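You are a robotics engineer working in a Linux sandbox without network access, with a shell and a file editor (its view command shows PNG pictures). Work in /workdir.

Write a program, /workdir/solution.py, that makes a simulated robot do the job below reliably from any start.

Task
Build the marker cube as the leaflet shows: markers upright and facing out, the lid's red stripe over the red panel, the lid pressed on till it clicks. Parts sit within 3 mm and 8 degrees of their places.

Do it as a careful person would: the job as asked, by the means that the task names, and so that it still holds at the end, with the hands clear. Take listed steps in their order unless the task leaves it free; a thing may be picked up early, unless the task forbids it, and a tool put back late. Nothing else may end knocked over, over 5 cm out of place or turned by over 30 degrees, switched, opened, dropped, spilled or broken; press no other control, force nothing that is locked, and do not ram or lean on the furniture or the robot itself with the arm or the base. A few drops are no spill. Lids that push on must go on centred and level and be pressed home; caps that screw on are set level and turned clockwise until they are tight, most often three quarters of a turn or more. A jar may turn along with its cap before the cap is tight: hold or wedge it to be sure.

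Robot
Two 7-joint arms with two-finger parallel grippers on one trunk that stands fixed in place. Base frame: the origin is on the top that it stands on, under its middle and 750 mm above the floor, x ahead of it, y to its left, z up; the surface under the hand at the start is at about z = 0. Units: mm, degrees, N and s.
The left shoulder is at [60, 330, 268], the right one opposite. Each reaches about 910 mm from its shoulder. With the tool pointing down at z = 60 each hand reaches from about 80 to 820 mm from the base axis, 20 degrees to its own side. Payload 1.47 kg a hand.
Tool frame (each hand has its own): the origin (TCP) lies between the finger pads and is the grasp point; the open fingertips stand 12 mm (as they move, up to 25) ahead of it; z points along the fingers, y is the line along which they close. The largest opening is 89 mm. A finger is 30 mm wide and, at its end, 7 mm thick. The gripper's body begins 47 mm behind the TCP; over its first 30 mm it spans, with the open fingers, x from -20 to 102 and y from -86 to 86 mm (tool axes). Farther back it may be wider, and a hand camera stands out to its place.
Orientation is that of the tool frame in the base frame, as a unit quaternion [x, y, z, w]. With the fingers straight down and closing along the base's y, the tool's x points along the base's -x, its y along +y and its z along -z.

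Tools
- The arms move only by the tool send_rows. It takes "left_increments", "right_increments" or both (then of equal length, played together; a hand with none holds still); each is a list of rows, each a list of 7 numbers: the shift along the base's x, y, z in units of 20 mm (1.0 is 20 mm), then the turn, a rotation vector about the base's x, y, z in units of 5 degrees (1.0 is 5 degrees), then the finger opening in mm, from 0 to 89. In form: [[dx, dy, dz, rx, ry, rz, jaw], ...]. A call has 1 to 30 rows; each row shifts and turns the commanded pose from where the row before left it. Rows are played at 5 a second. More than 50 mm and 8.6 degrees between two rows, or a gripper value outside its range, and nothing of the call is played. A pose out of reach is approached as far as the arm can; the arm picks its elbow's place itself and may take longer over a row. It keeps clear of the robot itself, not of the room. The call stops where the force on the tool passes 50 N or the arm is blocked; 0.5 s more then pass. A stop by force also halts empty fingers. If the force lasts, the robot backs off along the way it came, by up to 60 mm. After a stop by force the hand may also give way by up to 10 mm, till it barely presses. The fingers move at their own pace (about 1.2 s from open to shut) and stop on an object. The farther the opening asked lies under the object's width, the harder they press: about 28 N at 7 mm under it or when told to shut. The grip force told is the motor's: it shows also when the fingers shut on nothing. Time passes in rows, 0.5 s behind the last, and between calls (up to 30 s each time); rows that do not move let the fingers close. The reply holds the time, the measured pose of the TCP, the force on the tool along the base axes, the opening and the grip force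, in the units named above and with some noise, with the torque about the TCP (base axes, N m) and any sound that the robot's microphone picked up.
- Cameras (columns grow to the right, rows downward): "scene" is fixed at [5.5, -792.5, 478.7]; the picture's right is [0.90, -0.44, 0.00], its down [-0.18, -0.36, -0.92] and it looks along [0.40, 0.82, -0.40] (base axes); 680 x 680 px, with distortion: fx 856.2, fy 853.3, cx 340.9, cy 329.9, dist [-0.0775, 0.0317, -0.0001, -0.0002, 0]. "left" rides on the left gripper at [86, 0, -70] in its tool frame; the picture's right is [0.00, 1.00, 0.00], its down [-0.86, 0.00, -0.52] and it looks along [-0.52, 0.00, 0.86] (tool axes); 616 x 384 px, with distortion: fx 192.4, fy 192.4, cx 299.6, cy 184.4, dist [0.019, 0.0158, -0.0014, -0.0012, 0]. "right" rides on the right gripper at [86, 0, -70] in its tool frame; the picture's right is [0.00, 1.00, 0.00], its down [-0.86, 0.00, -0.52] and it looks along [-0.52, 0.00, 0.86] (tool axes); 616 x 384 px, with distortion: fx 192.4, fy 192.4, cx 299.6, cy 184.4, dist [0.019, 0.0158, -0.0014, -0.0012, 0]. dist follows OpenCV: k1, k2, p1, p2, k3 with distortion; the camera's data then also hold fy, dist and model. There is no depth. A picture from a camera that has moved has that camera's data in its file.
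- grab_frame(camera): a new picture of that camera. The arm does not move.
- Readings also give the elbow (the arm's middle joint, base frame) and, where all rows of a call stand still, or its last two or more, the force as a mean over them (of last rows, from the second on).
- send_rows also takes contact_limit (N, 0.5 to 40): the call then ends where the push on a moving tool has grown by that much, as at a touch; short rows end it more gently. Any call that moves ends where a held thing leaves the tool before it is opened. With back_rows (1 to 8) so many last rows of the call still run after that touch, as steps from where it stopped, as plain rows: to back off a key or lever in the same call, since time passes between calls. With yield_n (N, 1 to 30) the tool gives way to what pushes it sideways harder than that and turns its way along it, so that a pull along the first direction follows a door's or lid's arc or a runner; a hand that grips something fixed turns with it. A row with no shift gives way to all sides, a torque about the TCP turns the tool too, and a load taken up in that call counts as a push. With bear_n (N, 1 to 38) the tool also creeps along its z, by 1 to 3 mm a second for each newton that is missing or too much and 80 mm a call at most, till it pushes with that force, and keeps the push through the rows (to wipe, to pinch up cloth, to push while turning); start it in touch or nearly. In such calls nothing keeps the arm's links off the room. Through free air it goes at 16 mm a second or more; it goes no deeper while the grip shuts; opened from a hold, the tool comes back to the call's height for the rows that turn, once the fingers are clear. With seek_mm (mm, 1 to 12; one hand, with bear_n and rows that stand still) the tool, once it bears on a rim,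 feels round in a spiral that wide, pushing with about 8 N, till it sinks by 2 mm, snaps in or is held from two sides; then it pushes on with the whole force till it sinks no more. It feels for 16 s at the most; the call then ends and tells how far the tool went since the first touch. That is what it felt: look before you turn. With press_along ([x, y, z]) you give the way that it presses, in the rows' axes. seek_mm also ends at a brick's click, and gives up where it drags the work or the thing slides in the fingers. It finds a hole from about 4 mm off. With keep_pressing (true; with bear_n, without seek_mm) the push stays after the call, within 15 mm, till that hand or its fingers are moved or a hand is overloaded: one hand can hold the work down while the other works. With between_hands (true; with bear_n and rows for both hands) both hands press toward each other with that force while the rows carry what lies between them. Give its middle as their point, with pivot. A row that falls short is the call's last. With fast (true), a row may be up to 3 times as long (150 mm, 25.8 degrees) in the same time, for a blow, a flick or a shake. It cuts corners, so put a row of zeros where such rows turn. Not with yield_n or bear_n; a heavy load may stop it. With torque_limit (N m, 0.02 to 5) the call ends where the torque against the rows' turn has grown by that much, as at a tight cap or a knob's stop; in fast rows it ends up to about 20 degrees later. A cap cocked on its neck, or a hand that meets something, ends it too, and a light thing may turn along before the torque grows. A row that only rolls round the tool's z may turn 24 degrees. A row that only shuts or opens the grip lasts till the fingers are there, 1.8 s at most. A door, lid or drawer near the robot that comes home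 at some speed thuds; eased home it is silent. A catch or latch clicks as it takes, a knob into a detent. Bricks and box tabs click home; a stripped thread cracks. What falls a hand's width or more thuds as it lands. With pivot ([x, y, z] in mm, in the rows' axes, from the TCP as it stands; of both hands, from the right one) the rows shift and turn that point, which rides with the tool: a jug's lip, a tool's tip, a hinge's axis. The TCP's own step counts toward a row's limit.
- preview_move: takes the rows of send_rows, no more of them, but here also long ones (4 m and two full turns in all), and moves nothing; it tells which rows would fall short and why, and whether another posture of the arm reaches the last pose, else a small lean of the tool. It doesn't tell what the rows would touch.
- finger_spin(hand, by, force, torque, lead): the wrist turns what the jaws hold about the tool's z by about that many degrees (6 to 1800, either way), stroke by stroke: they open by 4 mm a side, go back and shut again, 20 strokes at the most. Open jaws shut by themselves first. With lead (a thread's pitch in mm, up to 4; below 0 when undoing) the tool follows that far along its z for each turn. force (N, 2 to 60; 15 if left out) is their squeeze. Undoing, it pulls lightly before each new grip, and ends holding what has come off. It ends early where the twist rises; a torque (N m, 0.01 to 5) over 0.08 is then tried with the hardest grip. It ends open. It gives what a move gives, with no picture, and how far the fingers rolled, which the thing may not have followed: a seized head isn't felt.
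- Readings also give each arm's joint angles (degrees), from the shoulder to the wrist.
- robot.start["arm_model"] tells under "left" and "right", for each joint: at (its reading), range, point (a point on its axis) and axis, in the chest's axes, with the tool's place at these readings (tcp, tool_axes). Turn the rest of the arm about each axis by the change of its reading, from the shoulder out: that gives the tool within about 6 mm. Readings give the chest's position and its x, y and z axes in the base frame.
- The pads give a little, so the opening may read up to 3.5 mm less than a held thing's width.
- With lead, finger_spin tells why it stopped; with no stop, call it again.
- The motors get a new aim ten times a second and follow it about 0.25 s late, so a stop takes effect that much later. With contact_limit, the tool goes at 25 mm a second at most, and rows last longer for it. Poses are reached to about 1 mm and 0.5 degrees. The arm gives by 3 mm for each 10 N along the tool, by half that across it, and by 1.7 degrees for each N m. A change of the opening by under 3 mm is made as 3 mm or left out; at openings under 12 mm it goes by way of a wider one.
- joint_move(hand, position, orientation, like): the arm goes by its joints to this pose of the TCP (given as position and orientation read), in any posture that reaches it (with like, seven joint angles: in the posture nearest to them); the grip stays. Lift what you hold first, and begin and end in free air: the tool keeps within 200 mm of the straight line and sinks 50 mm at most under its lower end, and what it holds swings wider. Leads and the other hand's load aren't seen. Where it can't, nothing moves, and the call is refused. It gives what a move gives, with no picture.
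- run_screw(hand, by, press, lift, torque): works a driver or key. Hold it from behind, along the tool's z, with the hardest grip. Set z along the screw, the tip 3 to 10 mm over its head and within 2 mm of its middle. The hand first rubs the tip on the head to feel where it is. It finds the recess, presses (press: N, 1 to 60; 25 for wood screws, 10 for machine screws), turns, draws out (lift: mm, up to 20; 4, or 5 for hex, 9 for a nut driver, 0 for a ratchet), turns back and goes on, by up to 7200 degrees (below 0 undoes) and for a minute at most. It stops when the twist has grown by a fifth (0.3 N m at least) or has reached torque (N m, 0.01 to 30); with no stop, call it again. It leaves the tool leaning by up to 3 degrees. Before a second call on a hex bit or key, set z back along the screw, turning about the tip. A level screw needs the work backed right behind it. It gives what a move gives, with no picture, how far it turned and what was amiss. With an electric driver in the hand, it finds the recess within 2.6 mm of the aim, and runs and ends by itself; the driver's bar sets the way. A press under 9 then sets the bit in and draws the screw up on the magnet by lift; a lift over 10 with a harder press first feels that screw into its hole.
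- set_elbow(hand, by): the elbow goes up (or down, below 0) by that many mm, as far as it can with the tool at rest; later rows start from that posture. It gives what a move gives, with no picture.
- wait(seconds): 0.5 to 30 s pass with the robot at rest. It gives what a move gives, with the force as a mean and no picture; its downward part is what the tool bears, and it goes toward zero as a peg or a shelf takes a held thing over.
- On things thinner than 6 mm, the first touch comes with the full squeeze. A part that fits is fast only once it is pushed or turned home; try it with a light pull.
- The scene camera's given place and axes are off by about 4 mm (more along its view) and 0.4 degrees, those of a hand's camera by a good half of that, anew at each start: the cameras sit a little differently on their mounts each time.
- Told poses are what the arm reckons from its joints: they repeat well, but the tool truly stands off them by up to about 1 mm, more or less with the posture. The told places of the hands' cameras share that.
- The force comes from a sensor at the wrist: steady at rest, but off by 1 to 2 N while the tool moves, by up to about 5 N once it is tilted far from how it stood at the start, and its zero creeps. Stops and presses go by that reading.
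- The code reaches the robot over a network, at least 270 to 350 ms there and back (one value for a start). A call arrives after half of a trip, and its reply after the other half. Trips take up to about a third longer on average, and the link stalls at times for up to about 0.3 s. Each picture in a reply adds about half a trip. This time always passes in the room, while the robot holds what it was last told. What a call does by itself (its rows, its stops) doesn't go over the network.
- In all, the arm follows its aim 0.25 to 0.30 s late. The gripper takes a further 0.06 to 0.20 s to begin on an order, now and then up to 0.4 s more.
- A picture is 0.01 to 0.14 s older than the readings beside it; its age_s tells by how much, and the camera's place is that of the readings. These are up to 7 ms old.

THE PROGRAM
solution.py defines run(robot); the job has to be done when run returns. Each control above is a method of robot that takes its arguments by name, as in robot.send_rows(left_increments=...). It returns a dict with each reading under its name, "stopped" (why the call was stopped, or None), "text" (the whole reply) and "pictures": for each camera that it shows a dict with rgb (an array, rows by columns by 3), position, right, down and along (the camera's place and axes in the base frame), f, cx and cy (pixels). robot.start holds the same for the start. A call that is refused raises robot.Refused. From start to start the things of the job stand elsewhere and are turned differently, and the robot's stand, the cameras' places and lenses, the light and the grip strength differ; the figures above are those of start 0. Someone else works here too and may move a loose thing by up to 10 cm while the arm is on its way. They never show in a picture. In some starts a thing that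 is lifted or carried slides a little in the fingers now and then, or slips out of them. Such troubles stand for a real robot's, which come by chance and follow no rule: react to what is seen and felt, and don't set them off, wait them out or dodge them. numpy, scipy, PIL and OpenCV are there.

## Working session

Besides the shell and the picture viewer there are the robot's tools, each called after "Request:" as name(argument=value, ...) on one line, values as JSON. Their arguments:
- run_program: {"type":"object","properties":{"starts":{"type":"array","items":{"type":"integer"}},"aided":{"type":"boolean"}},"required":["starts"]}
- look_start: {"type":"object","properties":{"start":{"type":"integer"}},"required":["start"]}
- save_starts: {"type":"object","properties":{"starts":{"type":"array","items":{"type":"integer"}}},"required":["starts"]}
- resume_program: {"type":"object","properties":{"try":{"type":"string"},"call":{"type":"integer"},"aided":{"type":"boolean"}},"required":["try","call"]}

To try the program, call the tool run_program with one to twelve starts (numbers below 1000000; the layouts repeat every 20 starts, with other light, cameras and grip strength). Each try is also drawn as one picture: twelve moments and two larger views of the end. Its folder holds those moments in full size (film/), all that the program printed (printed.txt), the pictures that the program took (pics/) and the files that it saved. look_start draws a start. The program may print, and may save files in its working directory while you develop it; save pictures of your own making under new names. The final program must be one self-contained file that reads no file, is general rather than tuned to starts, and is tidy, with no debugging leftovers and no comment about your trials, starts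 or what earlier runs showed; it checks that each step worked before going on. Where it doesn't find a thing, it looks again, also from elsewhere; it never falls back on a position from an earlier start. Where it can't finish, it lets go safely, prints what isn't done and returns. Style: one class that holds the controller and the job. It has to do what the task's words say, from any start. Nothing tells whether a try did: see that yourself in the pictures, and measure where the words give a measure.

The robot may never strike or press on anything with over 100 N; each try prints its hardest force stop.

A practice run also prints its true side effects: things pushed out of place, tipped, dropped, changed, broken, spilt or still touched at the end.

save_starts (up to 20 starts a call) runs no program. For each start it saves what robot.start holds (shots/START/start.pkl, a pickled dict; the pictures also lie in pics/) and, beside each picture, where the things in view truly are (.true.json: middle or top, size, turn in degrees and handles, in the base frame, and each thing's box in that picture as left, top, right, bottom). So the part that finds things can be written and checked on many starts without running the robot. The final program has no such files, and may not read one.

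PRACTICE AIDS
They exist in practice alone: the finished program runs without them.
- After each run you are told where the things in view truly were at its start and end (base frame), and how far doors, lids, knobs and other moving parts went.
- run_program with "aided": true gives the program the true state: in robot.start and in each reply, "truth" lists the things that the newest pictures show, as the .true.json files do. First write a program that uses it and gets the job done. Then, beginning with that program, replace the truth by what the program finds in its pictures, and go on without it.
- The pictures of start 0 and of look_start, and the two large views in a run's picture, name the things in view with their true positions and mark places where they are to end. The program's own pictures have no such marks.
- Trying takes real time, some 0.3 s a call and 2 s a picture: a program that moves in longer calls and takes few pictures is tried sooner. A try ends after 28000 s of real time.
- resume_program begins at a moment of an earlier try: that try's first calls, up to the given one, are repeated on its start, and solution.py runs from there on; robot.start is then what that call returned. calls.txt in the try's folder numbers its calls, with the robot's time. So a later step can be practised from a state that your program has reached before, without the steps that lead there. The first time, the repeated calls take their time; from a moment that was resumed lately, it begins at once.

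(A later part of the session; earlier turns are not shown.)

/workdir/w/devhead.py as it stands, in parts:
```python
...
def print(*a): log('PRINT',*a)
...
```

Request:
run_program(starts=[400,401,402,403,404,405,406,407,408,409])

```text
start 400: the program ran to its end; ended at 734 s after 401 calls; force stops 0; side effects: none; picture: runs/025_start400/film.png
truly, at the start (base frame, mm): cube base middle [295.0, 31.0, 51.0], turned 144.0 degrees; brass weight middle [371.0, 292.0, 28.0], turned -125.0 degrees; brass weight middle [339.0, 448.0, 11.0], turned 172.0 degrees; steel weight middle [157.0, 207.0, 28.0], turned -179.0 degrees; corner post middle [329.0, 386.0, 48.0], turned -98.0 degrees; corner post middle [321.0, 331.0, 48.0], turned -98.0 degrees; corner post middle [313.0, 275.0, 48.0], turned -98.0 degrees; corner post middle [305.0, 220.0, 48.0], turned -98.0 degrees; red marker panel middle [320.0, -308.0, 45.0], turned -90.0 degrees; blue marker panel middle [210.0, -308.0, 45.0], turned -90.0 degrees; green marker panel middle [375.0, -308.0, 45.0], turned -90.0 degrees; yellow marker panel middle [265.0, -308.0, 45.0], turned -90.0 degrees; cube lid middle [258.0, -161.0, 19.0], turned -1.0 degrees; leaflet middle [525.0, 50.0, 133.0], turned -90.0 degrees; kitting board middle [290.0, -240.0, 11.0], turned -90.0 degrees; kitting board middle [257.0, 311.0, 10.0], turned -98.0 degrees
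truly, at the end (base frame, mm): cube base middle [295.0, 31.0, 51.0], turned 144.0 degrees; brass weight middle [299.0, 6.0, 34.0], turned 136.0 degrees; brass weight middle [320.0, 35.0, 34.0], turned 88.0 degrees; steel weight middle [270.0, 27.0, 34.0], turned -103.0 degrees; corner post middle [359.0, 41.0, 54.0], turned -128.0 degrees; corner post middle [305.0, -33.0, 54.0], turned -128.0 degrees; corner post middle [285.0, 96.0, 54.0], turned -126.0 degrees; corner post middle [230.0, 21.0, 54.0], turned -126.0 degrees; cube lid middle [295.0, 31.0, 105.0], turned 144.0 degrees; test lamp switch middle [417.0, -511.0, 30.0], turned to 7.0 degrees (shut -7.0, open 7.0); tracker power switch middle [445.0, -650.0, 51.0], turned to -7.0 degrees (shut -7.0, open 7.0); violet test lamp middle [436.0, -486.0, 42.0], turned 142.0 degrees; grey lead middle [76.0, -594.0, 11.0]; log key middle [445.0, -700.0, 48.0], slid to -0.0 (shut 0.0, open 5.0); small white box middle [481.0, 451.0, 34.0], turned -90.0 degrees; kitting board middle [257.0, 311.0, 10.0], turned -98.0 degrees
truly, parts that move: test lamp switch turns from -7 (shut) to 7 (open) degrees: 7 at the start, 7 to 7 on the way, 7 at the end; tracker power switch turns from -7 (shut) to 7 (open) degrees: -7 at the start, -7 to -7 on the way, -7 at the end; table scale tare button slides from 0 (shut) to 2 (open) mm: -0 at the start, -0 to -0 on the way, -0 at the end; log key slides from 0 (shut) to 5 (open) mm: -0 at the start, -0 to -0 on the way, -0 at the end
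The marker cube is built.

start 401: the program ran to its end; ended at 703 s after 377 calls; force stops 0; side effects: none; picture: runs/025_start401/film.png
truly, at the start (base frame, mm): cube base middle [283.0, -71.0, 51.0], turned 93.0 degrees; brass weight middle [354.0, 236.0, 28.0], turned -71.0 degrees; brass weight middle [319.0, 295.0, 28.0], turned -126.0 degrees; steel weight middle [226.0, 175.0, 28.0], turned -67.0 degrees; corner post middle [400.0, 374.0, 48.0], turned -90.0 degrees; corner post middle [400.0, 318.0, 48.0], turned -90.0 degrees; corner post middle [400.0, 262.0, 48.0], turned -90.0 degrees; corner post middle [400.0, 206.0, 48.0], turned -90.0 degrees; red marker panel middle [370.0, -358.0, 45.0], turned -90.0 degrees; blue marker panel middle [260.0, -358.0, 45.0], turned -90.0 degrees; green marker panel middle [425.0, -358.0, 45.0], turned -90.0 degrees; yellow marker panel middle [315.0, -358.0, 45.0], turned -90.0 degrees; cube lid middle [308.0, -215.0, 19.0], turned -19.0 degrees; leaflet middle [575.0, 0.0, 133.0], turned -90.0 degrees; kitting board middle [340.0, 290.0, 10.0], turned -90.0 degrees; kitting board middle [340.0, -290.0, 11.0], turned -90.0 degrees
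truly, at the end (base frame, mm): cube base middle [283.0, -71.0, 51.0], turned 94.0 degrees; brass weight middle [266.0, -90.0, 34.0], turned 122.0 degrees; brass weight middle [303.0, -88.0, 34.0], turned -161.0 degrees; steel weight middle [264.0, -54.0, 34.0], turned -55.0 degrees; corner post middle [234.0, -28.0, 54.0], turned -176.0 degrees; corner post middle [240.0, -120.0, 54.0], turned -87.0 degrees; corner post middle [332.0, -115.0, 54.0], turned -87.0 degrees; corner post middle [326.0, -23.0, 54.0], turned -87.0 degrees; blue marker panel middle [279.0, -26.0, 56.0], turned -176.0 degrees; green marker panel middle [237.0, -74.0, 56.0], turned -87.0 degrees; cube lid middle [283.0, -71.0, 105.0], turned 94.0 degrees; grey lead middle [126.0, -644.0, 11.0]; test lamp switch middle [467.0, -561.0, 30.0], turned to 7.0 degrees (shut -7.0, open 7.0); violet test lamp middle [486.0, -536.0, 42.0], turned 142.0 degrees; grey plug middle [28.0, -620.0, 15.0], turned -90.0 degrees; yellow lead middle [125.0, -738.0, 11.0]
truly, parts that move: test lamp switch turns from -7 (shut) to 7 (open) degrees: 7 at the start, 7 to 7 on the way, 7 at the end; table scale tare button slides from 0 (shut) to 2 (open) mm: -0 at the start, -0 to -0 on the way, -0 at the end
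The marker cube is built.

start 402: the program ran to its end; ended at 666 s after 373 calls; force stops 0; side effects: none; picture: runs/025_start402/film.png
truly, at the start (base frame, mm): cube base middle [364.0, -50.0, 51.0], turned 86.0 degrees; brass weight middle [437.0, 236.0, 28.0], turned 65.0 degrees; brass weight middle [327.0, 284.0, 28.0], turned -31.0 degrees; steel weight middle [207.0, 122.0, 28.0], turned -75.0 degrees; corner post middle [376.0, 311.0, 48.0], turned -87.0 degrees; corner post middle [379.0, 255.0, 48.0], turned -87.0 degrees; corner post middle [381.0, 199.0, 48.0], turned -87.0 degrees; corner post middle [384.0, 143.0, 48.0], turned -87.0 degrees; red marker panel middle [370.0, -408.0, 45.0], turned -90.0 degrees; blue marker panel middle [260.0, -408.0, 45.0], turned -90.0 degrees; green marker panel middle [425.0, -408.0, 45.0], turned -90.0 degrees; yellow marker panel middle [315.0, -408.0, 45.0], turned -90.0 degrees; cube lid middle [333.0, -223.0, 19.0], turned 83.0 degrees; kitting board middle [340.0, -340.0, 11.0], turned -90.0 degrees; leaflet middle [575.0, -50.0, 133.0], turned -90.0 degrees; violet test lamp middle [486.0, -586.0, 42.0], turned 142.0 degrees
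truly, at the end (base frame, mm): cube base middle [364.0, -51.0, 51.0], turned 86.0 degrees; brass weight middle [381.0, -70.0, 34.0], turned -18.0 degrees; brass weight middle [345.0, -67.0, 34.0], turned 145.0 degrees; steel weight middle [348.0, -32.0, 34.0], turned -65.0 degrees; corner post middle [406.0, -100.0, 54.0], turned -95.0 degrees; corner post middle [315.0, -93.0, 54.0], turned -94.0 degrees; corner post middle [322.0, -1.0, 54.0], turned -94.0 degrees; corner post middle [414.0, -8.0, 54.0], turned -95.0 degrees; green marker panel middle [319.0, -46.0, 56.0], turned -94.0 degrees; yellow marker panel middle [361.0, -95.0, 56.0], turned -4.0 degrees; cube lid middle [364.0, -51.0, 105.0], turned 85.0 degrees; table scale tare button middle [244.0, 620.0, 19.0], slid to -0.0 (shut 0.0, open 2.0); table scale middle [330.0, 675.0, 9.0], turned -90.0 degrees; test lamp switch middle [467.0, -611.0, 30.0], turned to 7.0 degrees (shut -7.0, open 7.0); grey lead middle [126.0, -694.0, 11.0]; kitting board middle [340.0, -340.0, 11.0], turned -90.0 degrees
truly, parts that move: table scale tare button slides from 0 (shut) to 2 (open) mm: -0 at the start, -0 to -0 on the way, -0 at the end; test lamp switch turns from -7 (shut) to 7 (open) degrees: 7 at the start, 7 to 7 on the way, 7 at the end
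The marker cube is built.

start 403: the program ran to its end; ended at 713 s after 400 calls; force stops 0; side effects: none; picture: runs/025_start403/film.png
truly, at the start (base frame, mm): cube base middle [320.0, 174.0, 51.0], turned -82.0 degrees; brass weight middle [373.0, 306.0, 20.0], turned -104.0 degrees; brass weight middle [325.0, 586.0, 11.0], turned -176.0 degrees; steel weight middle [214.0, 394.0, 28.0], turned 132.0 degrees; corner post middle [350.0, 524.0, 48.0], turned -90.0 degrees; corner post middle [350.0, 468.0, 48.0], turned -90.0 degrees; corner post middle [350.0, 412.0, 48.0], turned -90.0 degrees; corner post middle [350.0, 356.0, 48.0], turned -90.0 degrees; red marker panel middle [320.0, -208.0, 45.0], turned -90.0 degrees; blue marker panel middle [210.0, -208.0, 45.0], turned -90.0 degrees; green marker panel middle [375.0, -208.0, 45.0], turned -90.0 degrees; yellow marker panel middle [265.0, -208.0, 45.0], turned -90.0 degrees; cube lid middle [301.0, -5.0, 17.0], turned -117.0 degrees; leaflet middle [525.0, 150.0, 133.0], turned -90.0 degrees; small white box middle [481.0, 551.0, 34.0], turned -90.0 degrees; kitting board middle [290.0, -140.0, 11.0], turned -90.0 degrees
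truly, at the end (base frame, mm): cube base middle [320.0, 174.0, 51.0], turned -82.0 degrees; corner post middle [373.0, 135.0, 54.0], turned -175.0 degrees; corner post middle [281.0, 122.0, 54.0], turned -82.0 degrees; corner post middle [268.0, 213.0, 54.0], turned -80.0 degrees; red marker panel middle [275.0, 168.0, 56.0], turned -82.0 degrees; blue marker panel middle [326.0, 128.0, 56.0], turned 8.0 degrees; cube lid middle [320.0, 174.0, 105.0], turned -82.0 degrees; tracker power switch middle [445.0, -550.0, 51.0], turned to -7.0 degrees (shut -7.0, open 7.0); kitting board middle [290.0, 440.0, 10.0], turned -90.0 degrees; log key middle [445.0, -600.0, 48.0], slid to -0.0 (shut 0.0, open 5.0); calibration key middle [445.0, -650.0, 48.0], slid to -0.0 (shut 0.0, open 5.0); test lamp switch middle [417.0, -411.0, 30.0], turned to 7.0 degrees (shut -7.0, open 7.0); grey lead middle [76.0, -494.0, 11.0]; yellow lead middle [75.0, -588.0, 11.0]; small white box middle [481.0, 551.0, 34.0], turned -90.0 degrees; record key middle [445.0, -700.0, 48.0], slid to -0.0 (shut 0.0, open 5.0)
truly, parts that move: tracker power switch turns from -7 (shut) to 7 (open) degrees: -7 at the start, -7 to -7 on the way, -7 at the end; log key slides from 0 (shut) to 5 (open) mm: -0 at the start, -0 to -0 on the way, -0 at the end; test lamp switch turns from -7 (shut) to 7 (open) degrees: 7 at the start, 7 to 7 on the way, 7 at the end; table scale tare button slides from 0 (shut) to 2 (open) mm: -0 at the start, -0 to -0 on the way, -0 at the end; calibration key slides from 0 (shut) to 5 (open) mm: -0 at the start, -0 to -0 on the way, -0 at the end; record key slides from 0 (shut) to 5 (open) mm: -0 at the start, -0 to -0 on the way, -0 at the end
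The marker cube is built.

start 404: the program ran to its end; ended at 753 s after 416 calls; force stops 0; side effects: none; picture: runs/025_start404/film.png
truly, at the start (base frame, mm): cube base middle [375.0, 35.0, 51.0], turned 14.0 degrees; brass weight middle [363.0, 352.0, 28.0], turned -11.0 degrees; brass weight middle [464.0, 473.0, 20.0], turned 40.0 degrees; steel weight middle [198.0, 227.0, 11.0], turned -92.0 degrees; corner post middle [400.0, 424.0, 48.0], turned -90.0 degrees; corner post middle [400.0, 368.0, 48.0], turned -90.0 degrees; corner post middle [400.0, 312.0, 48.0], turned -90.0 degrees; corner post middle [400.0, 256.0, 48.0], turned -90.0 degrees; red marker panel middle [370.0, -308.0, 45.0], turned -90.0 degrees; blue marker panel middle [260.0, -308.0, 45.0], turned -90.0 degrees; green marker panel middle [425.0, -308.0, 45.0], turned -90.0 degrees; yellow marker panel middle [315.0, -308.0, 45.0], turned -90.0 degrees; cube lid middle [363.0, -138.0, 19.0], turned 40.0 degrees; kitting board middle [340.0, -240.0, 11.0], turned -90.0 degrees; leaflet middle [575.0, 50.0, 133.0], turned -90.0 degrees; kitting board middle [340.0, 340.0, 10.0], turned -90.0 degrees
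truly, at the end (base frame, mm): cube base middle [375.0, 34.0, 51.0], turned 13.0 degrees; brass weight middle [353.0, 47.0, 34.0], turned -81.0 degrees; brass weight middle [362.0, 12.0, 34.0], turned -13.0 degrees; steel weight middle [389.0, 56.0, 34.0], turned 2.0 degrees; corner post middle [410.0, 90.0, 54.0], turned -167.0 degrees; corner post middle [341.0, -22.0, 54.0], turned -76.0 degrees; corner post middle [320.0, 69.0, 54.0], turned -76.0 degrees; corner post middle [431.0, 0.0, 54.0], turned -77.0 degrees; green marker panel middle [365.0, 79.0, 56.0], turned -167.0 degrees; yellow marker panel middle [330.0, 23.0, 56.0], turned -77.0 degrees; cube lid middle [375.0, 34.0, 105.0], turned 13.0 degrees; grey lead middle [126.0, -594.0, 11.0]; table scale tare button middle [244.0, 720.0, 19.0], slid to -0.0 (shut 0.0, open 2.0); test lamp switch middle [467.0, -511.0, 30.0], turned to 7.0 degrees (shut -7.0, open 7.0); yellow lead middle [125.0, -688.0, 11.0]; kitting board middle [340.0, 341.0, 10.0], turned -90.0 degrees
truly, parts that move: test lamp switch turns from -7 (shut) to 7 (open) degrees: 7 at the start, 7 to 7 on the way, 7 at the end; mailer box lid turns from 0 (shut) to 125 (open) degrees: -0 at the start, -0 to -0 on the way, -0 at the end; table scale tare button slides from 0 (shut) to 2 (open) mm: -0 at the start, -0 to -0 on the way, -0 at the end
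The marker cube is built.

start 405: the program ran to its end; ended at 774 s after 431 calls; force stops 0; side effects: none; picture: runs/025_start405/film.png
truly, at the start (base frame, mm): cube base middle [344.0, 57.0, 51.0], turned -55.0 degrees; brass weight middle [336.0, 234.0, 28.0], turned 142.0 degrees; brass weight middle [341.0, 431.0, 28.0], turned -99.0 degrees; steel weight middle [172.0, 239.0, 20.0], turned 103.0 degrees; corner post middle [400.0, 424.0, 48.0], turned -90.0 degrees; corner post middle [400.0, 368.0, 48.0], turned -90.0 degrees; corner post middle [400.0, 312.0, 48.0], turned -90.0 degrees; corner post middle [400.0, 256.0, 48.0], turned -90.0 degrees; red marker panel middle [371.0, -316.0, 45.0], turned -88.0 degrees; blue marker panel middle [262.0, -320.0, 45.0], turned -88.0 degrees; green marker panel middle [426.0, -314.0, 45.0], turned -88.0 degrees; yellow marker panel middle [316.0, -318.0, 45.0], turned -88.0 degrees; cube lid middle [392.0, -114.0, 17.0], turned 96.0 degrees; kitting board middle [339.0, -249.0, 11.0], turned -88.0 degrees; leaflet middle [575.0, 50.0, 133.0], turned -90.0 degrees; kitting board middle [340.0, 340.0, 10.0], turned -90.0 degrees
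truly, at the end (base frame, mm): cube base middle [345.0, 57.0, 51.0], turned -55.0 degrees; corner post middle [409.0, 46.0, 54.0], turned -146.0 degrees; corner post middle [280.0, 67.0, 54.0], turned -146.0 degrees; corner post middle [355.0, 121.0, 54.0], turned -53.0 degrees; corner post middle [334.0, -8.0, 54.0], turned -145.0 degrees; red marker panel middle [307.0, 30.0, 56.0], turned -54.0 degrees; green marker panel middle [382.0, 82.0, 56.0], turned 125.0 degrees; yellow marker panel middle [318.0, 94.0, 56.0], turned -145.0 degrees; cube lid middle [345.0, 57.0, 105.0], turned -55.0 degrees; grey lead middle [126.0, -594.0, 11.0]; table scale tare button middle [244.0, 720.0, 19.0], slid to -0.0 (shut 0.0, open 2.0); test lamp switch middle [467.0, -511.0, 30.0], turned to 7.0 degrees (shut -7.0, open 7.0); yellow lead middle [125.0, -688.0, 11.0]; kitting board middle [340.0, 340.0, 10.0], turned -90.0 degrees; grey plug middle [28.0, -570.0, 15.0], turned -90.0 degrees; tracker power switch middle [495.0, -650.0, 51.0], turned to -7.0 degrees (shut -7.0, open 7.0)
truly, parts that move: test lamp switch turns from -7 (shut) to 7 (open) degrees: 7 at the start, 7 to 7 on the way, 7 at the end; tracker power switch turns from -7 (shut) to 7 (open) degrees: -7 at the start, -7 to -7 on the way, -7 at the end; table scale tare button slides from 0 (shut) to 2 (open) mm: -0 at the start, -0 to -0 on the way, -0 at the end; mailer box lid turns from 0 (shut) to 125 (open) degrees: -0 at the start, -0 to -0 on the way, -0 at the end
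blue panel: it slipped out of the fingers
The marker cube is built.

start 406: the program ran to its end; ended at 757 s after 400 calls; force stops 0; side effects: none; picture: runs/025_start406/film.png
truly, at the start (base frame, mm): cube base middle [318.0, 156.0, 51.0], turned 124.0 degrees; brass weight middle [254.0, 310.0, 28.0], turned 68.0 degrees; brass weight middle [246.0, 444.0, 28.0], turned -108.0 degrees; steel weight middle [162.0, 296.0, 28.0], turned -102.0 degrees; corner post middle [345.0, 480.0, 48.0], turned -93.0 degrees; corner post middle [342.0, 424.0, 48.0], turned -93.0 degrees; corner post middle [339.0, 368.0, 48.0], turned -93.0 degrees; corner post middle [336.0, 312.0, 48.0], turned -93.0 degrees; red marker panel middle [320.0, -258.0, 45.0], turned -90.0 degrees; blue marker panel middle [210.0, -258.0, 45.0], turned -90.0 degrees; green marker panel middle [375.0, -258.0, 45.0], turned -90.0 degrees; yellow marker panel middle [265.0, -258.0, 45.0], turned -90.0 degrees; cube lid middle [317.0, -74.0, 19.0], turned -40.0 degrees; leaflet middle [525.0, 100.0, 133.0], turned -90.0 degrees; table scale tare button middle [194.0, 770.0, 19.0], slid to -0.0 (shut 0.0, open 2.0); table scale middle [280.0, 825.0, 9.0], turned -90.0 degrees
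truly, at the end (base frame, mm): cube base middle [318.0, 156.0, 51.0], turned 124.0 degrees; corner post middle [254.0, 168.0, 54.0], turned -146.0 degrees; corner post middle [306.0, 91.0, 54.0], turned -58.0 degrees; corner post middle [382.0, 143.0, 54.0], turned -52.0 degrees; corner post middle [330.0, 220.0, 54.0], turned -58.0 degrees; red marker panel middle [356.0, 181.0, 56.0], turned 124.0 degrees; green marker panel middle [280.0, 130.0, 56.0], turned -56.0 degrees; cube lid middle [318.0, 156.0, 105.0], turned 124.0 degrees; tracker power switch middle [445.0, -600.0, 51.0], turned to -7.0 degrees (shut -7.0, open 7.0); test lamp switch middle [417.0, -461.0, 30.0], turned to 7.0 degrees (shut -7.0, open 7.0); kitting board middle [281.0, 399.0, 10.0], turned -93.0 degrees; log key middle [445.0, -650.0, 48.0], slid to -0.0 (shut 0.0, open 5.0); grey lead middle [76.0, -544.0, 11.0]; violet test lamp middle [436.0, -436.0, 42.0], turned 142.0 degrees; small white box middle [481.0, 501.0, 34.0], turned -90.0 degrees; yellow lead middle [75.0, -638.0, 11.0]
truly, parts that move: table scale tare button slides from 0 (shut) to 2 (open) mm: -0 at the start, -0 to -0 on the way, -0 at the end; mailer box lid turns from 0 (shut) to 125 (open) degrees: -0 at the start, -0 to -0 on the way, -0 at the end; test lamp switch turns from -7 (shut) to 7 (open) degrees: 7 at the start, 7 to 7 on the way, 7 at the end; tracker power switch turns from -7 (shut) to 7 (open) degrees: -7 at the start, -7 to -7 on the way, -7 at the end; log key slides from 0 (shut) to 5 (open) mm: -0 at the start, -0 to -0 on the way, -0 at the end
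steel weight: it slipped out of the fingers
The marker cube is built.

start 407: the program ran to its end; ended at 722 s after 396 calls; force stops 0; side effects: none; picture: runs/025_start407/film.png
truly, at the start (base frame, mm): cube base middle [313.0, 78.0, 51.0], turned -20.0 degrees; brass weight middle [377.0, 296.0, 28.0], turned 15.0 degrees; brass weight middle [251.0, 252.0, 28.0], turned -12.0 degrees; corner post middle [349.0, 403.0, 48.0], turned -99.0 degrees; corner post middle [339.0, 348.0, 48.0], turned -99.0 degrees; corner post middle [330.0, 293.0, 48.0], turned -99.0 degrees; corner post middle [321.0, 237.0, 48.0], turned -99.0 degrees; red marker panel middle [320.0, -308.0, 45.0], turned -90.0 degrees; blue marker panel middle [210.0, -308.0, 45.0], turned -90.0 degrees; green marker panel middle [375.0, -308.0, 45.0], turned -90.0 degrees; yellow marker panel middle [265.0, -308.0, 45.0], turned -90.0 degrees; cube lid middle [295.0, -156.0, 19.0], turned -134.0 degrees; leaflet middle [525.0, 50.0, 133.0], turned -90.0 degrees; kitting board middle [276.0, 330.0, 10.0], turned -99.0 degrees; kitting board middle [290.0, -240.0, 11.0], turned -90.0 degrees; small white box middle [481.0, 451.0, 34.0], turned -90.0 degrees
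truly, at the end (base frame, mm): cube base middle [313.0, 78.0, 51.0], turned -20.0 degrees; brass weight middle [291.0, 67.0, 34.0], turned -81.0 degrees; brass weight middle [303.0, 101.0, 34.0], turned -65.0 degrees; steel weight middle [336.0, 88.0, 34.0], turned -148.0 degrees; corner post middle [287.0, 137.0, 54.0], turned 160.0 degrees; corner post middle [254.0, 51.0, 54.0], turned -109.0 degrees; corner post middle [341.0, 19.0, 54.0], turned -111.0 degrees; corner post middle [373.0, 105.0, 54.0], turned -110.0 degrees; red marker panel middle [297.0, 36.0, 56.0], turned -20.0 degrees; cube lid middle [313.0, 78.0, 105.0], turned -20.0 degrees; test lamp switch middle [417.0, -511.0, 30.0], turned to 7.0 degrees (shut -7.0, open 7.0); tracker power switch middle [445.0, -650.0, 51.0], turned to -7.0 degrees (shut -7.0, open 7.0); violet test lamp middle [436.0, -486.0, 42.0], turned 142.0 degrees; grey lead middle [76.0, -594.0, 11.0]; log key middle [445.0, -700.0, 48.0], slid to -0.0 (shut 0.0, open 5.0); small white box middle [481.0, 451.0, 34.0], turned -90.0 degrees
truly, parts that move: mailer box lid turns from 0 (shut) to 125 (open) degrees: -0 at the start, -0 to -0 on the way, -0 at the end; test lamp switch turns from -7 (shut) to 7 (open) degrees: 7 at the start, 7 to 7 on the way, 7 at the end; tracker power switch turns from -7 (shut) to 7 (open) degrees: -7 at the start, -7 to -7 on the way, -7 at the end; table scale tare button slides from 0 (shut) to 2 (open) mm: -0 at the start, -0 to -0 on the way, -0 at the end; log key slides from 0 (shut) to 5 (open) mm: -0 at the start, -0 to -0 on the way, -0 at the end
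The marker cube is built.

start 408: the program ran to its end; ended at 779 s after 405 calls; force stops 0; side effects: none; picture: runs/025_start408/film.png
truly, at the start (base frame, mm): cube base middle [331.0, 71.0, 51.0], turned -25.0 degrees; brass weight middle [363.0, 312.0, 28.0], turned -3.0 degrees; brass weight middle [297.0, 482.0, 11.0], turned 179.0 degrees; steel weight middle [268.0, 330.0, 28.0], turned -56.0 degrees; corner post middle [400.0, 424.0, 48.0], turned -90.0 degrees; corner post middle [400.0, 368.0, 48.0], turned -90.0 degrees; corner post middle [400.0, 312.0, 48.0], turned -90.0 degrees; corner post middle [400.0, 256.0, 48.0], turned -90.0 degrees; red marker panel middle [370.0, -308.0, 45.0], turned -90.0 degrees; blue marker panel middle [260.0, -308.0, 45.0], turned -90.0 degrees; green marker panel middle [425.0, -308.0, 45.0], turned -90.0 degrees; yellow marker panel middle [315.0, -308.0, 45.0], turned -90.0 degrees; cube lid middle [316.0, -175.0, 19.0], turned 104.0 degrees; leaflet middle [575.0, 50.0, 133.0], turned -90.0 degrees; kitting board middle [340.0, -240.0, 11.0], turned -90.0 degrees; mailer box lid middle [790.0, -47.0, 75.0], turned to -0.0 degrees (shut 0.0, open 125.0)
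truly, at the end (base frame, mm): cube base middle [331.0, 71.0, 51.0], turned -25.0 degrees; brass weight middle [307.0, 62.0, 34.0], turned -119.0 degrees; brass weight middle [322.0, 95.0, 34.0], turned 98.0 degrees; steel weight middle [354.0, 79.0, 34.0], turned -33.0 degrees; corner post middle [392.0, 93.0, 54.0], turned 153.0 degrees; corner post middle [309.0, 132.0, 54.0], turned -115.0 degrees; corner post middle [270.0, 49.0, 54.0], turned -115.0 degrees; corner post middle [352.0, 10.0, 54.0], turned -115.0 degrees; green marker panel middle [350.0, 113.0, 56.0], turned 155.0 degrees; yellow marker panel middle [289.0, 91.0, 56.0], turned -115.0 degrees; cube lid middle [331.0, 71.0, 105.0], turned -25.0 degrees; grey lead middle [126.0, -594.0, 11.0]; test lamp switch middle [467.0, -511.0, 30.0], turned to 7.0 degrees (shut -7.0, open 7.0); yellow lead middle [125.0, -688.0, 11.0]; kitting board middle [340.0, 340.0, 10.0], turned -90.0 degrees; grey plug middle [28.0, -570.0, 15.0], turned -90.0 degrees
truly, parts that move: mailer box lid turns from 0 (shut) to 125 (open) degrees: -0 at the start, -0 to -0 on the way, -0 at the end; table scale tare button slides from 0 (shut) to 2 (open) mm: -0 at the start, -0 to -0 on the way, -0 at the end; test lamp switch turns from -7 (shut) to 7 (open) degrees: 7 at the start, 7 to 7 on the way, 7 at the end; tracker power switch turns from -7 (shut) to 7 (open) degrees: -7 at the start, -7 to -7 on the way, -7 at the end
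The marker cube is built.

start 409: the program ran to its end; ended at 827 s after 429 calls; force stops 0; side effects: none; picture: runs/025_start409/film.png
truly, at the start (base frame, mm): cube base middle [313.0, -95.0, 51.0], turned 179.0 degrees; brass weight middle [438.0, 266.0, 28.0], turned -48.0 degrees; brass weight middle [377.0, 393.0, 11.0], turned -2.0 degrees; steel weight middle [181.0, 137.0, 11.0], turned -90.0 degrees; corner post middle [400.0, 324.0, 48.0], turned -90.0 degrees; corner post middle [400.0, 268.0, 48.0], turned -90.0 degrees; corner post middle [400.0, 212.0, 48.0], turned -90.0 degrees; corner post middle [400.0, 156.0, 48.0], turned -90.0 degrees; red marker panel middle [370.0, -408.0, 45.0], turned -90.0 degrees; blue marker panel middle [260.0, -408.0, 45.0], turned -90.0 degrees; green marker panel middle [425.0, -408.0, 45.0], turned -90.0 degrees; yellow marker panel middle [315.0, -408.0, 45.0], turned -90.0 degrees; cube lid middle [298.0, -277.0, 19.0], turned 41.0 degrees; leaflet middle [575.0, -50.0, 133.0], turned -90.0 degrees; kitting board middle [340.0, -340.0, 11.0], turned -90.0 degrees; kitting board middle [340.0, 240.0, 10.0], turned -90.0 degrees
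truly, at the end (base frame, mm): cube base middle [313.0, -95.0, 51.0], turned 179.0 degrees; brass weight middle [332.0, -78.0, 34.0], turned -140.0 degrees; brass weight middle [330.0, -113.0, 34.0], turned -34.0 degrees; steel weight middle [294.0, -112.0, 34.0], turned -12.0 degrees; corner post middle [268.0, -48.0, 54.0], turned -90.0 degrees; corner post middle [360.0, -50.0, 54.0], turned -95.0 degrees; corner post middle [358.0, -142.0, 54.0], turned -92.0 degrees; corner post middle [266.0, -140.0, 54.0], turned -92.0 degrees; blue marker panel middle [267.0, -94.0, 56.0], turned -91.0 degrees; cube lid middle [313.0, -95.0, 105.0], turned 179.0 degrees; table scale tare button middle [244.0, 620.0, 19.0], slid to -0.0 (shut 0.0, open 2.0); table scale middle [330.0, 675.0, 9.0], turned -90.0 degrees; test lamp switch middle [467.0, -611.0, 30.0], turned to 7.0 degrees (shut -7.0, open 7.0); grey lead middle [126.0, -694.0, 11.0]; kitting board middle [340.0, -340.0, 11.0], turned -90.0 degrees; violet test lamp middle [486.0, -586.0, 42.0], turned 142.0 degrees
truly, parts that move: test lamp switch turns from -7 (shut) to 7 (open) degrees: 7 at the start, 7 to 7 on the way, 7 at the end; table scale tare button slides from 0 (shut) to 2 (open) mm: -0 at the start, -0 to -0 on the way, -0 at the end
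The marker cube is built.
```

```bash
cd /workdir; ls runs/025_start400 runs/025_start400/film; ls runs/025_start400/pics | tail -8; python -c "
from PIL import Image
print(Image.open('runs/025_start400/film.png').size)"
```

```text
runs/025_start400:
calls.txt
film
film.png
pics
printed.txt
solution.py

runs/025_start400/film:
00_0s.png
01_25s.png
02_61s.png
03_87s.png
04_111s.png
05_167s.png
06_236s.png
07_294s.png
08_367s.png
09_456s.png
10_629s.png
11_734s.png
426_right.json
426_right.png
437_right.json
437_right.png
439_right.json
439_right.png
446_right.json
446_right.png
(1280, 1000)
```

View /workdir/runs/025_start400/film.png

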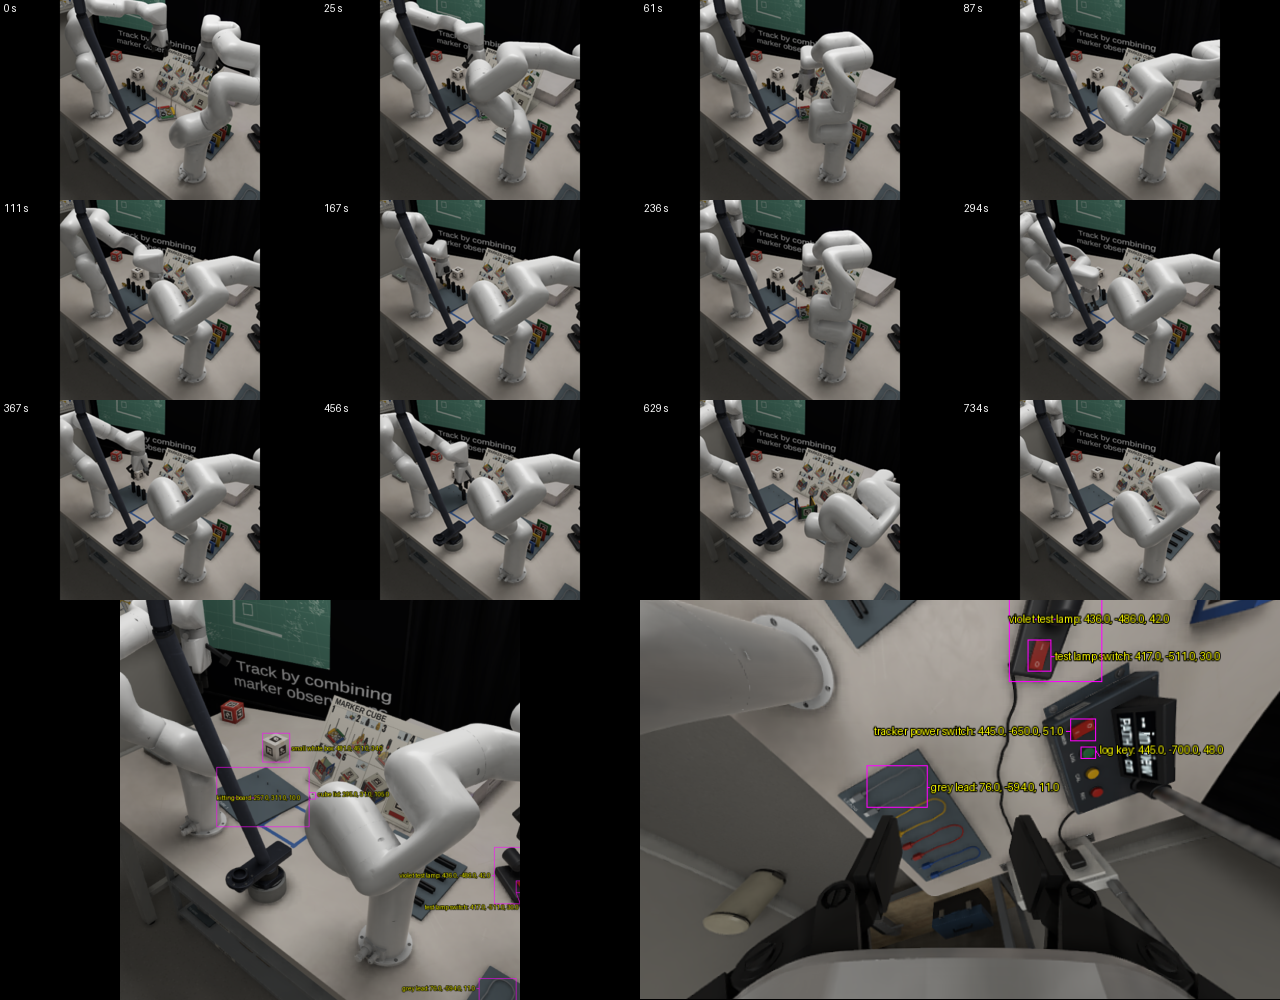

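```bash
cd /workdir; cat > w/endpics.py <<'E'
import sys,glob,os,numpy as np,cv2
rows=[]
for d in sorted(glob.glob(f'/workdir/runs/{sys.argv[1]}_*'))[int(sys.argv[2]):int(sys.argv[3])]:
    f=sorted(glob.glob(d+'/pics/*.png'),key=lambda p:int(os.path.basename(p).split('_')[0]))
    ims=[]
    for p in (f[-10],f[-6],f[-3],f[-1]):
        im=cv2.imread(p); im=(255*(im/255.)**.7).astype(np.uint8)[20:330,130:480]
        im=im.copy(); cv2.putText(im,d[-3:]+' '+os.path.basename(p)[:-4],(3,14),0,.5,(0,0,255),1); ims.append(im)
    rows.append(np.hstack(ims))
cv2.imwrite('/tmp/a.png',np.vstack(rows))
E
python w/endpics.py 025 0 5; cp /tmp/a.png /tmp/a1.png;  python w/endpics.py 025 5 10; cp /tmp/a.png /tmp/a2.png
```

```text
(no output)
```

View /tmp/a1.png

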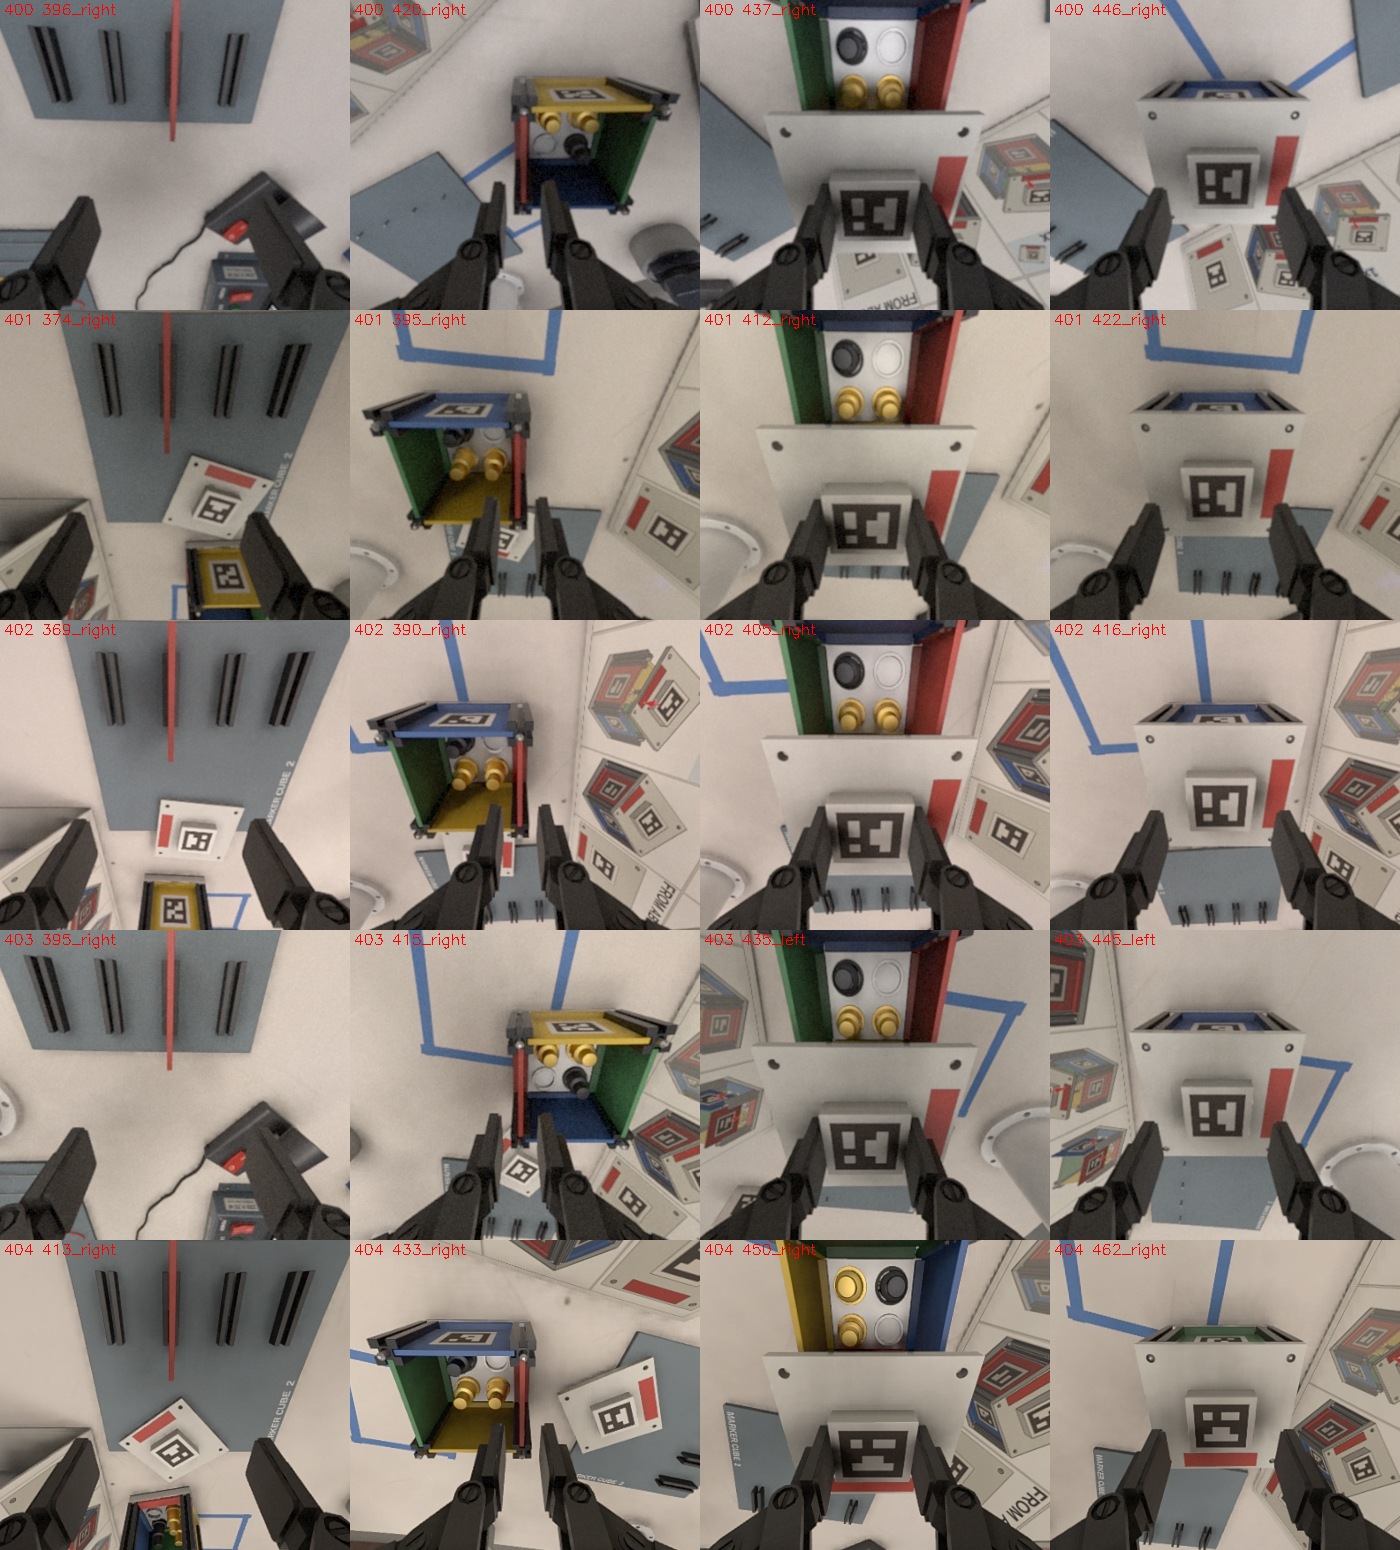

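View /tmp/a2.png

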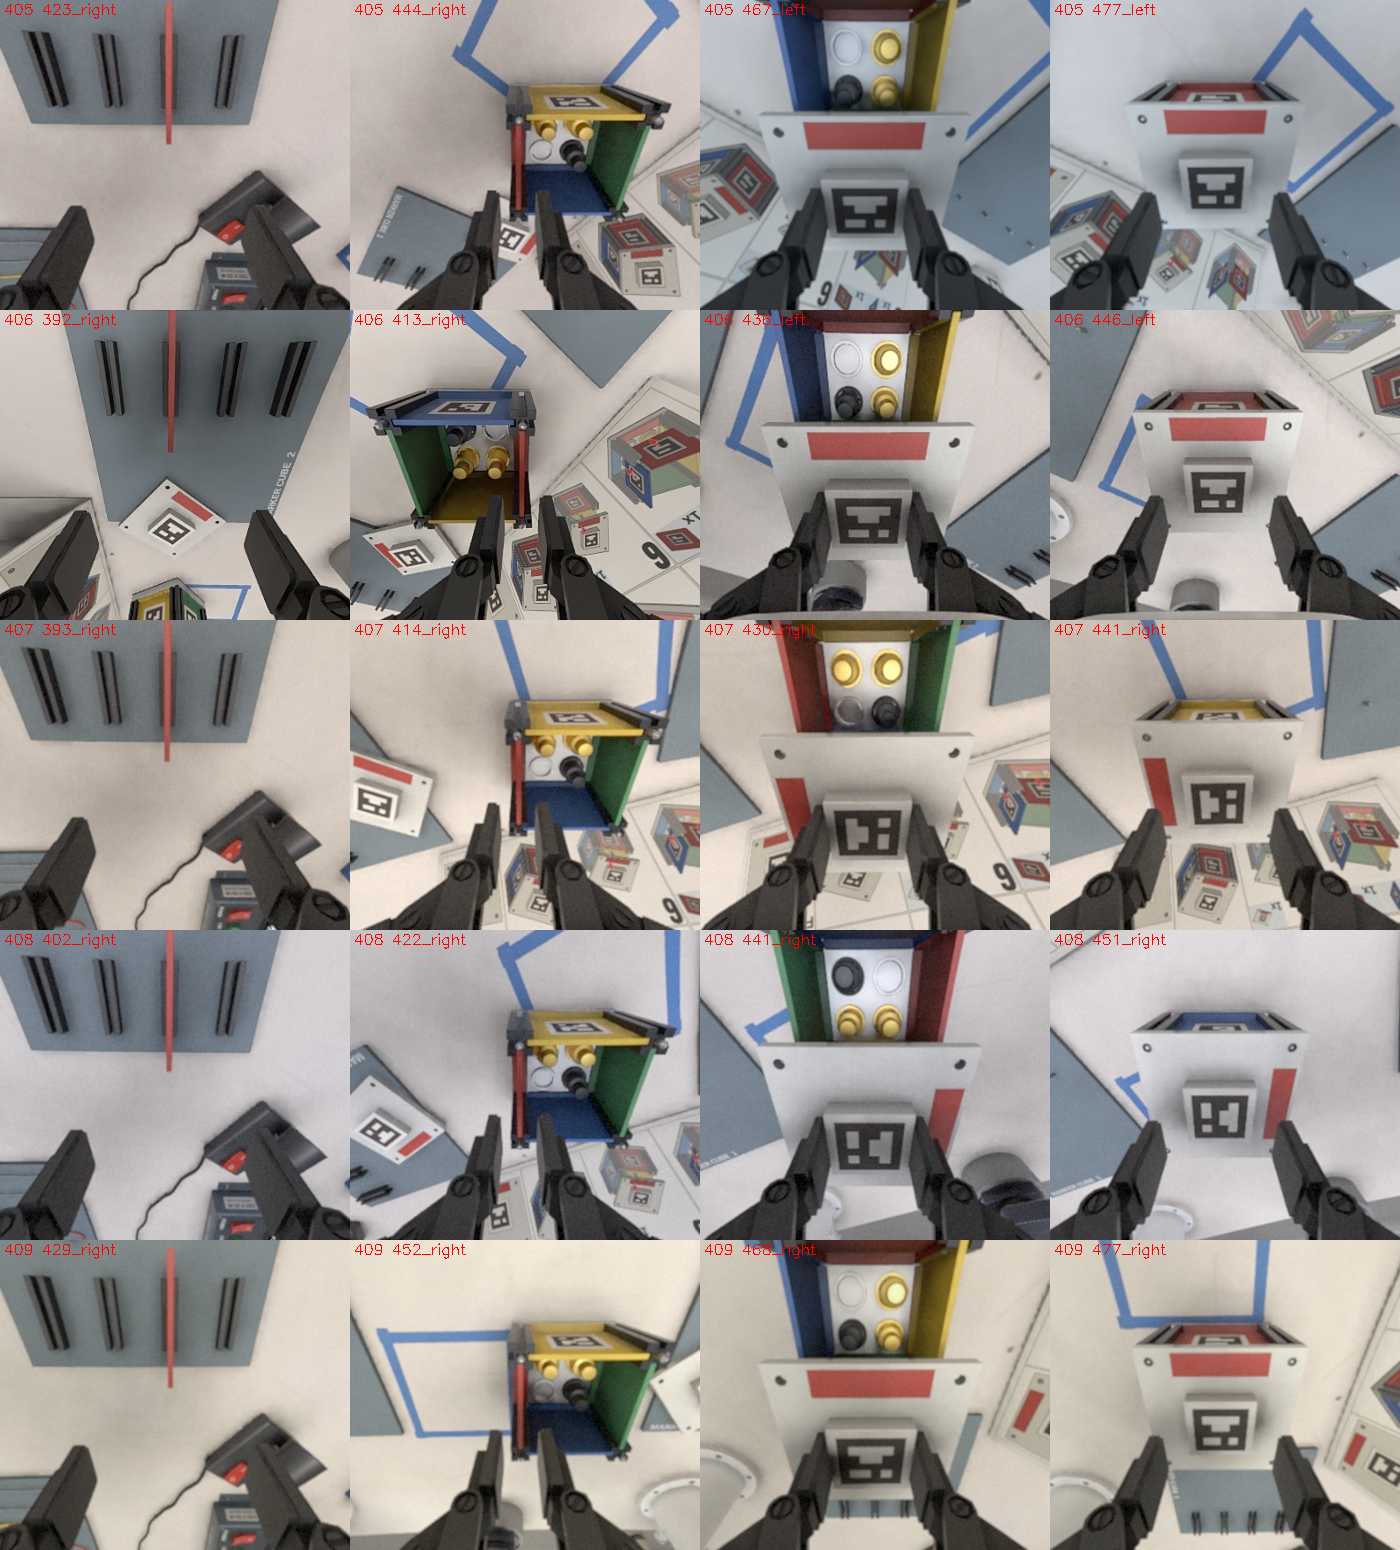

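```bash
cd /workdir; cp solution.py /tmp/final_025.py; cp solution.py w/final_025.py; tail -22 runs/025_start405/calls.txt | cut -c1-220; grep -h -o "heard[^;]*" runs/02[1-4]*/texts.txt | sort | uniq -c | sort -rn | head
```

```text
410 729.3 s grab_frame
411 730.6 s send_rows
412 732.3 s send_rows
413 733.7 s send_rows
414 735.5 s send_rows
415 737.2 s send_rows
416 739.8 s send_rows
417 742.3 s send_rows
418 744.3 s send_rows
419 745.3 s send_rows
420 745.6 s grab_frame
421 749.9 s send_rows
422 750.2 s grab_frame
423 757.5 s send_rows
424 759.3 s send_rows
425 760.8 s send_rows
426 762.6 s send_rows
427 763.9 s send_rows
428 765.0 s send_rows
429 765.3 s grab_frame
430 771.0 s send_rows
431 773.6 s send_rows
     86 heard: thud
     18 heard: snap
      2 heard: thud, thud
```

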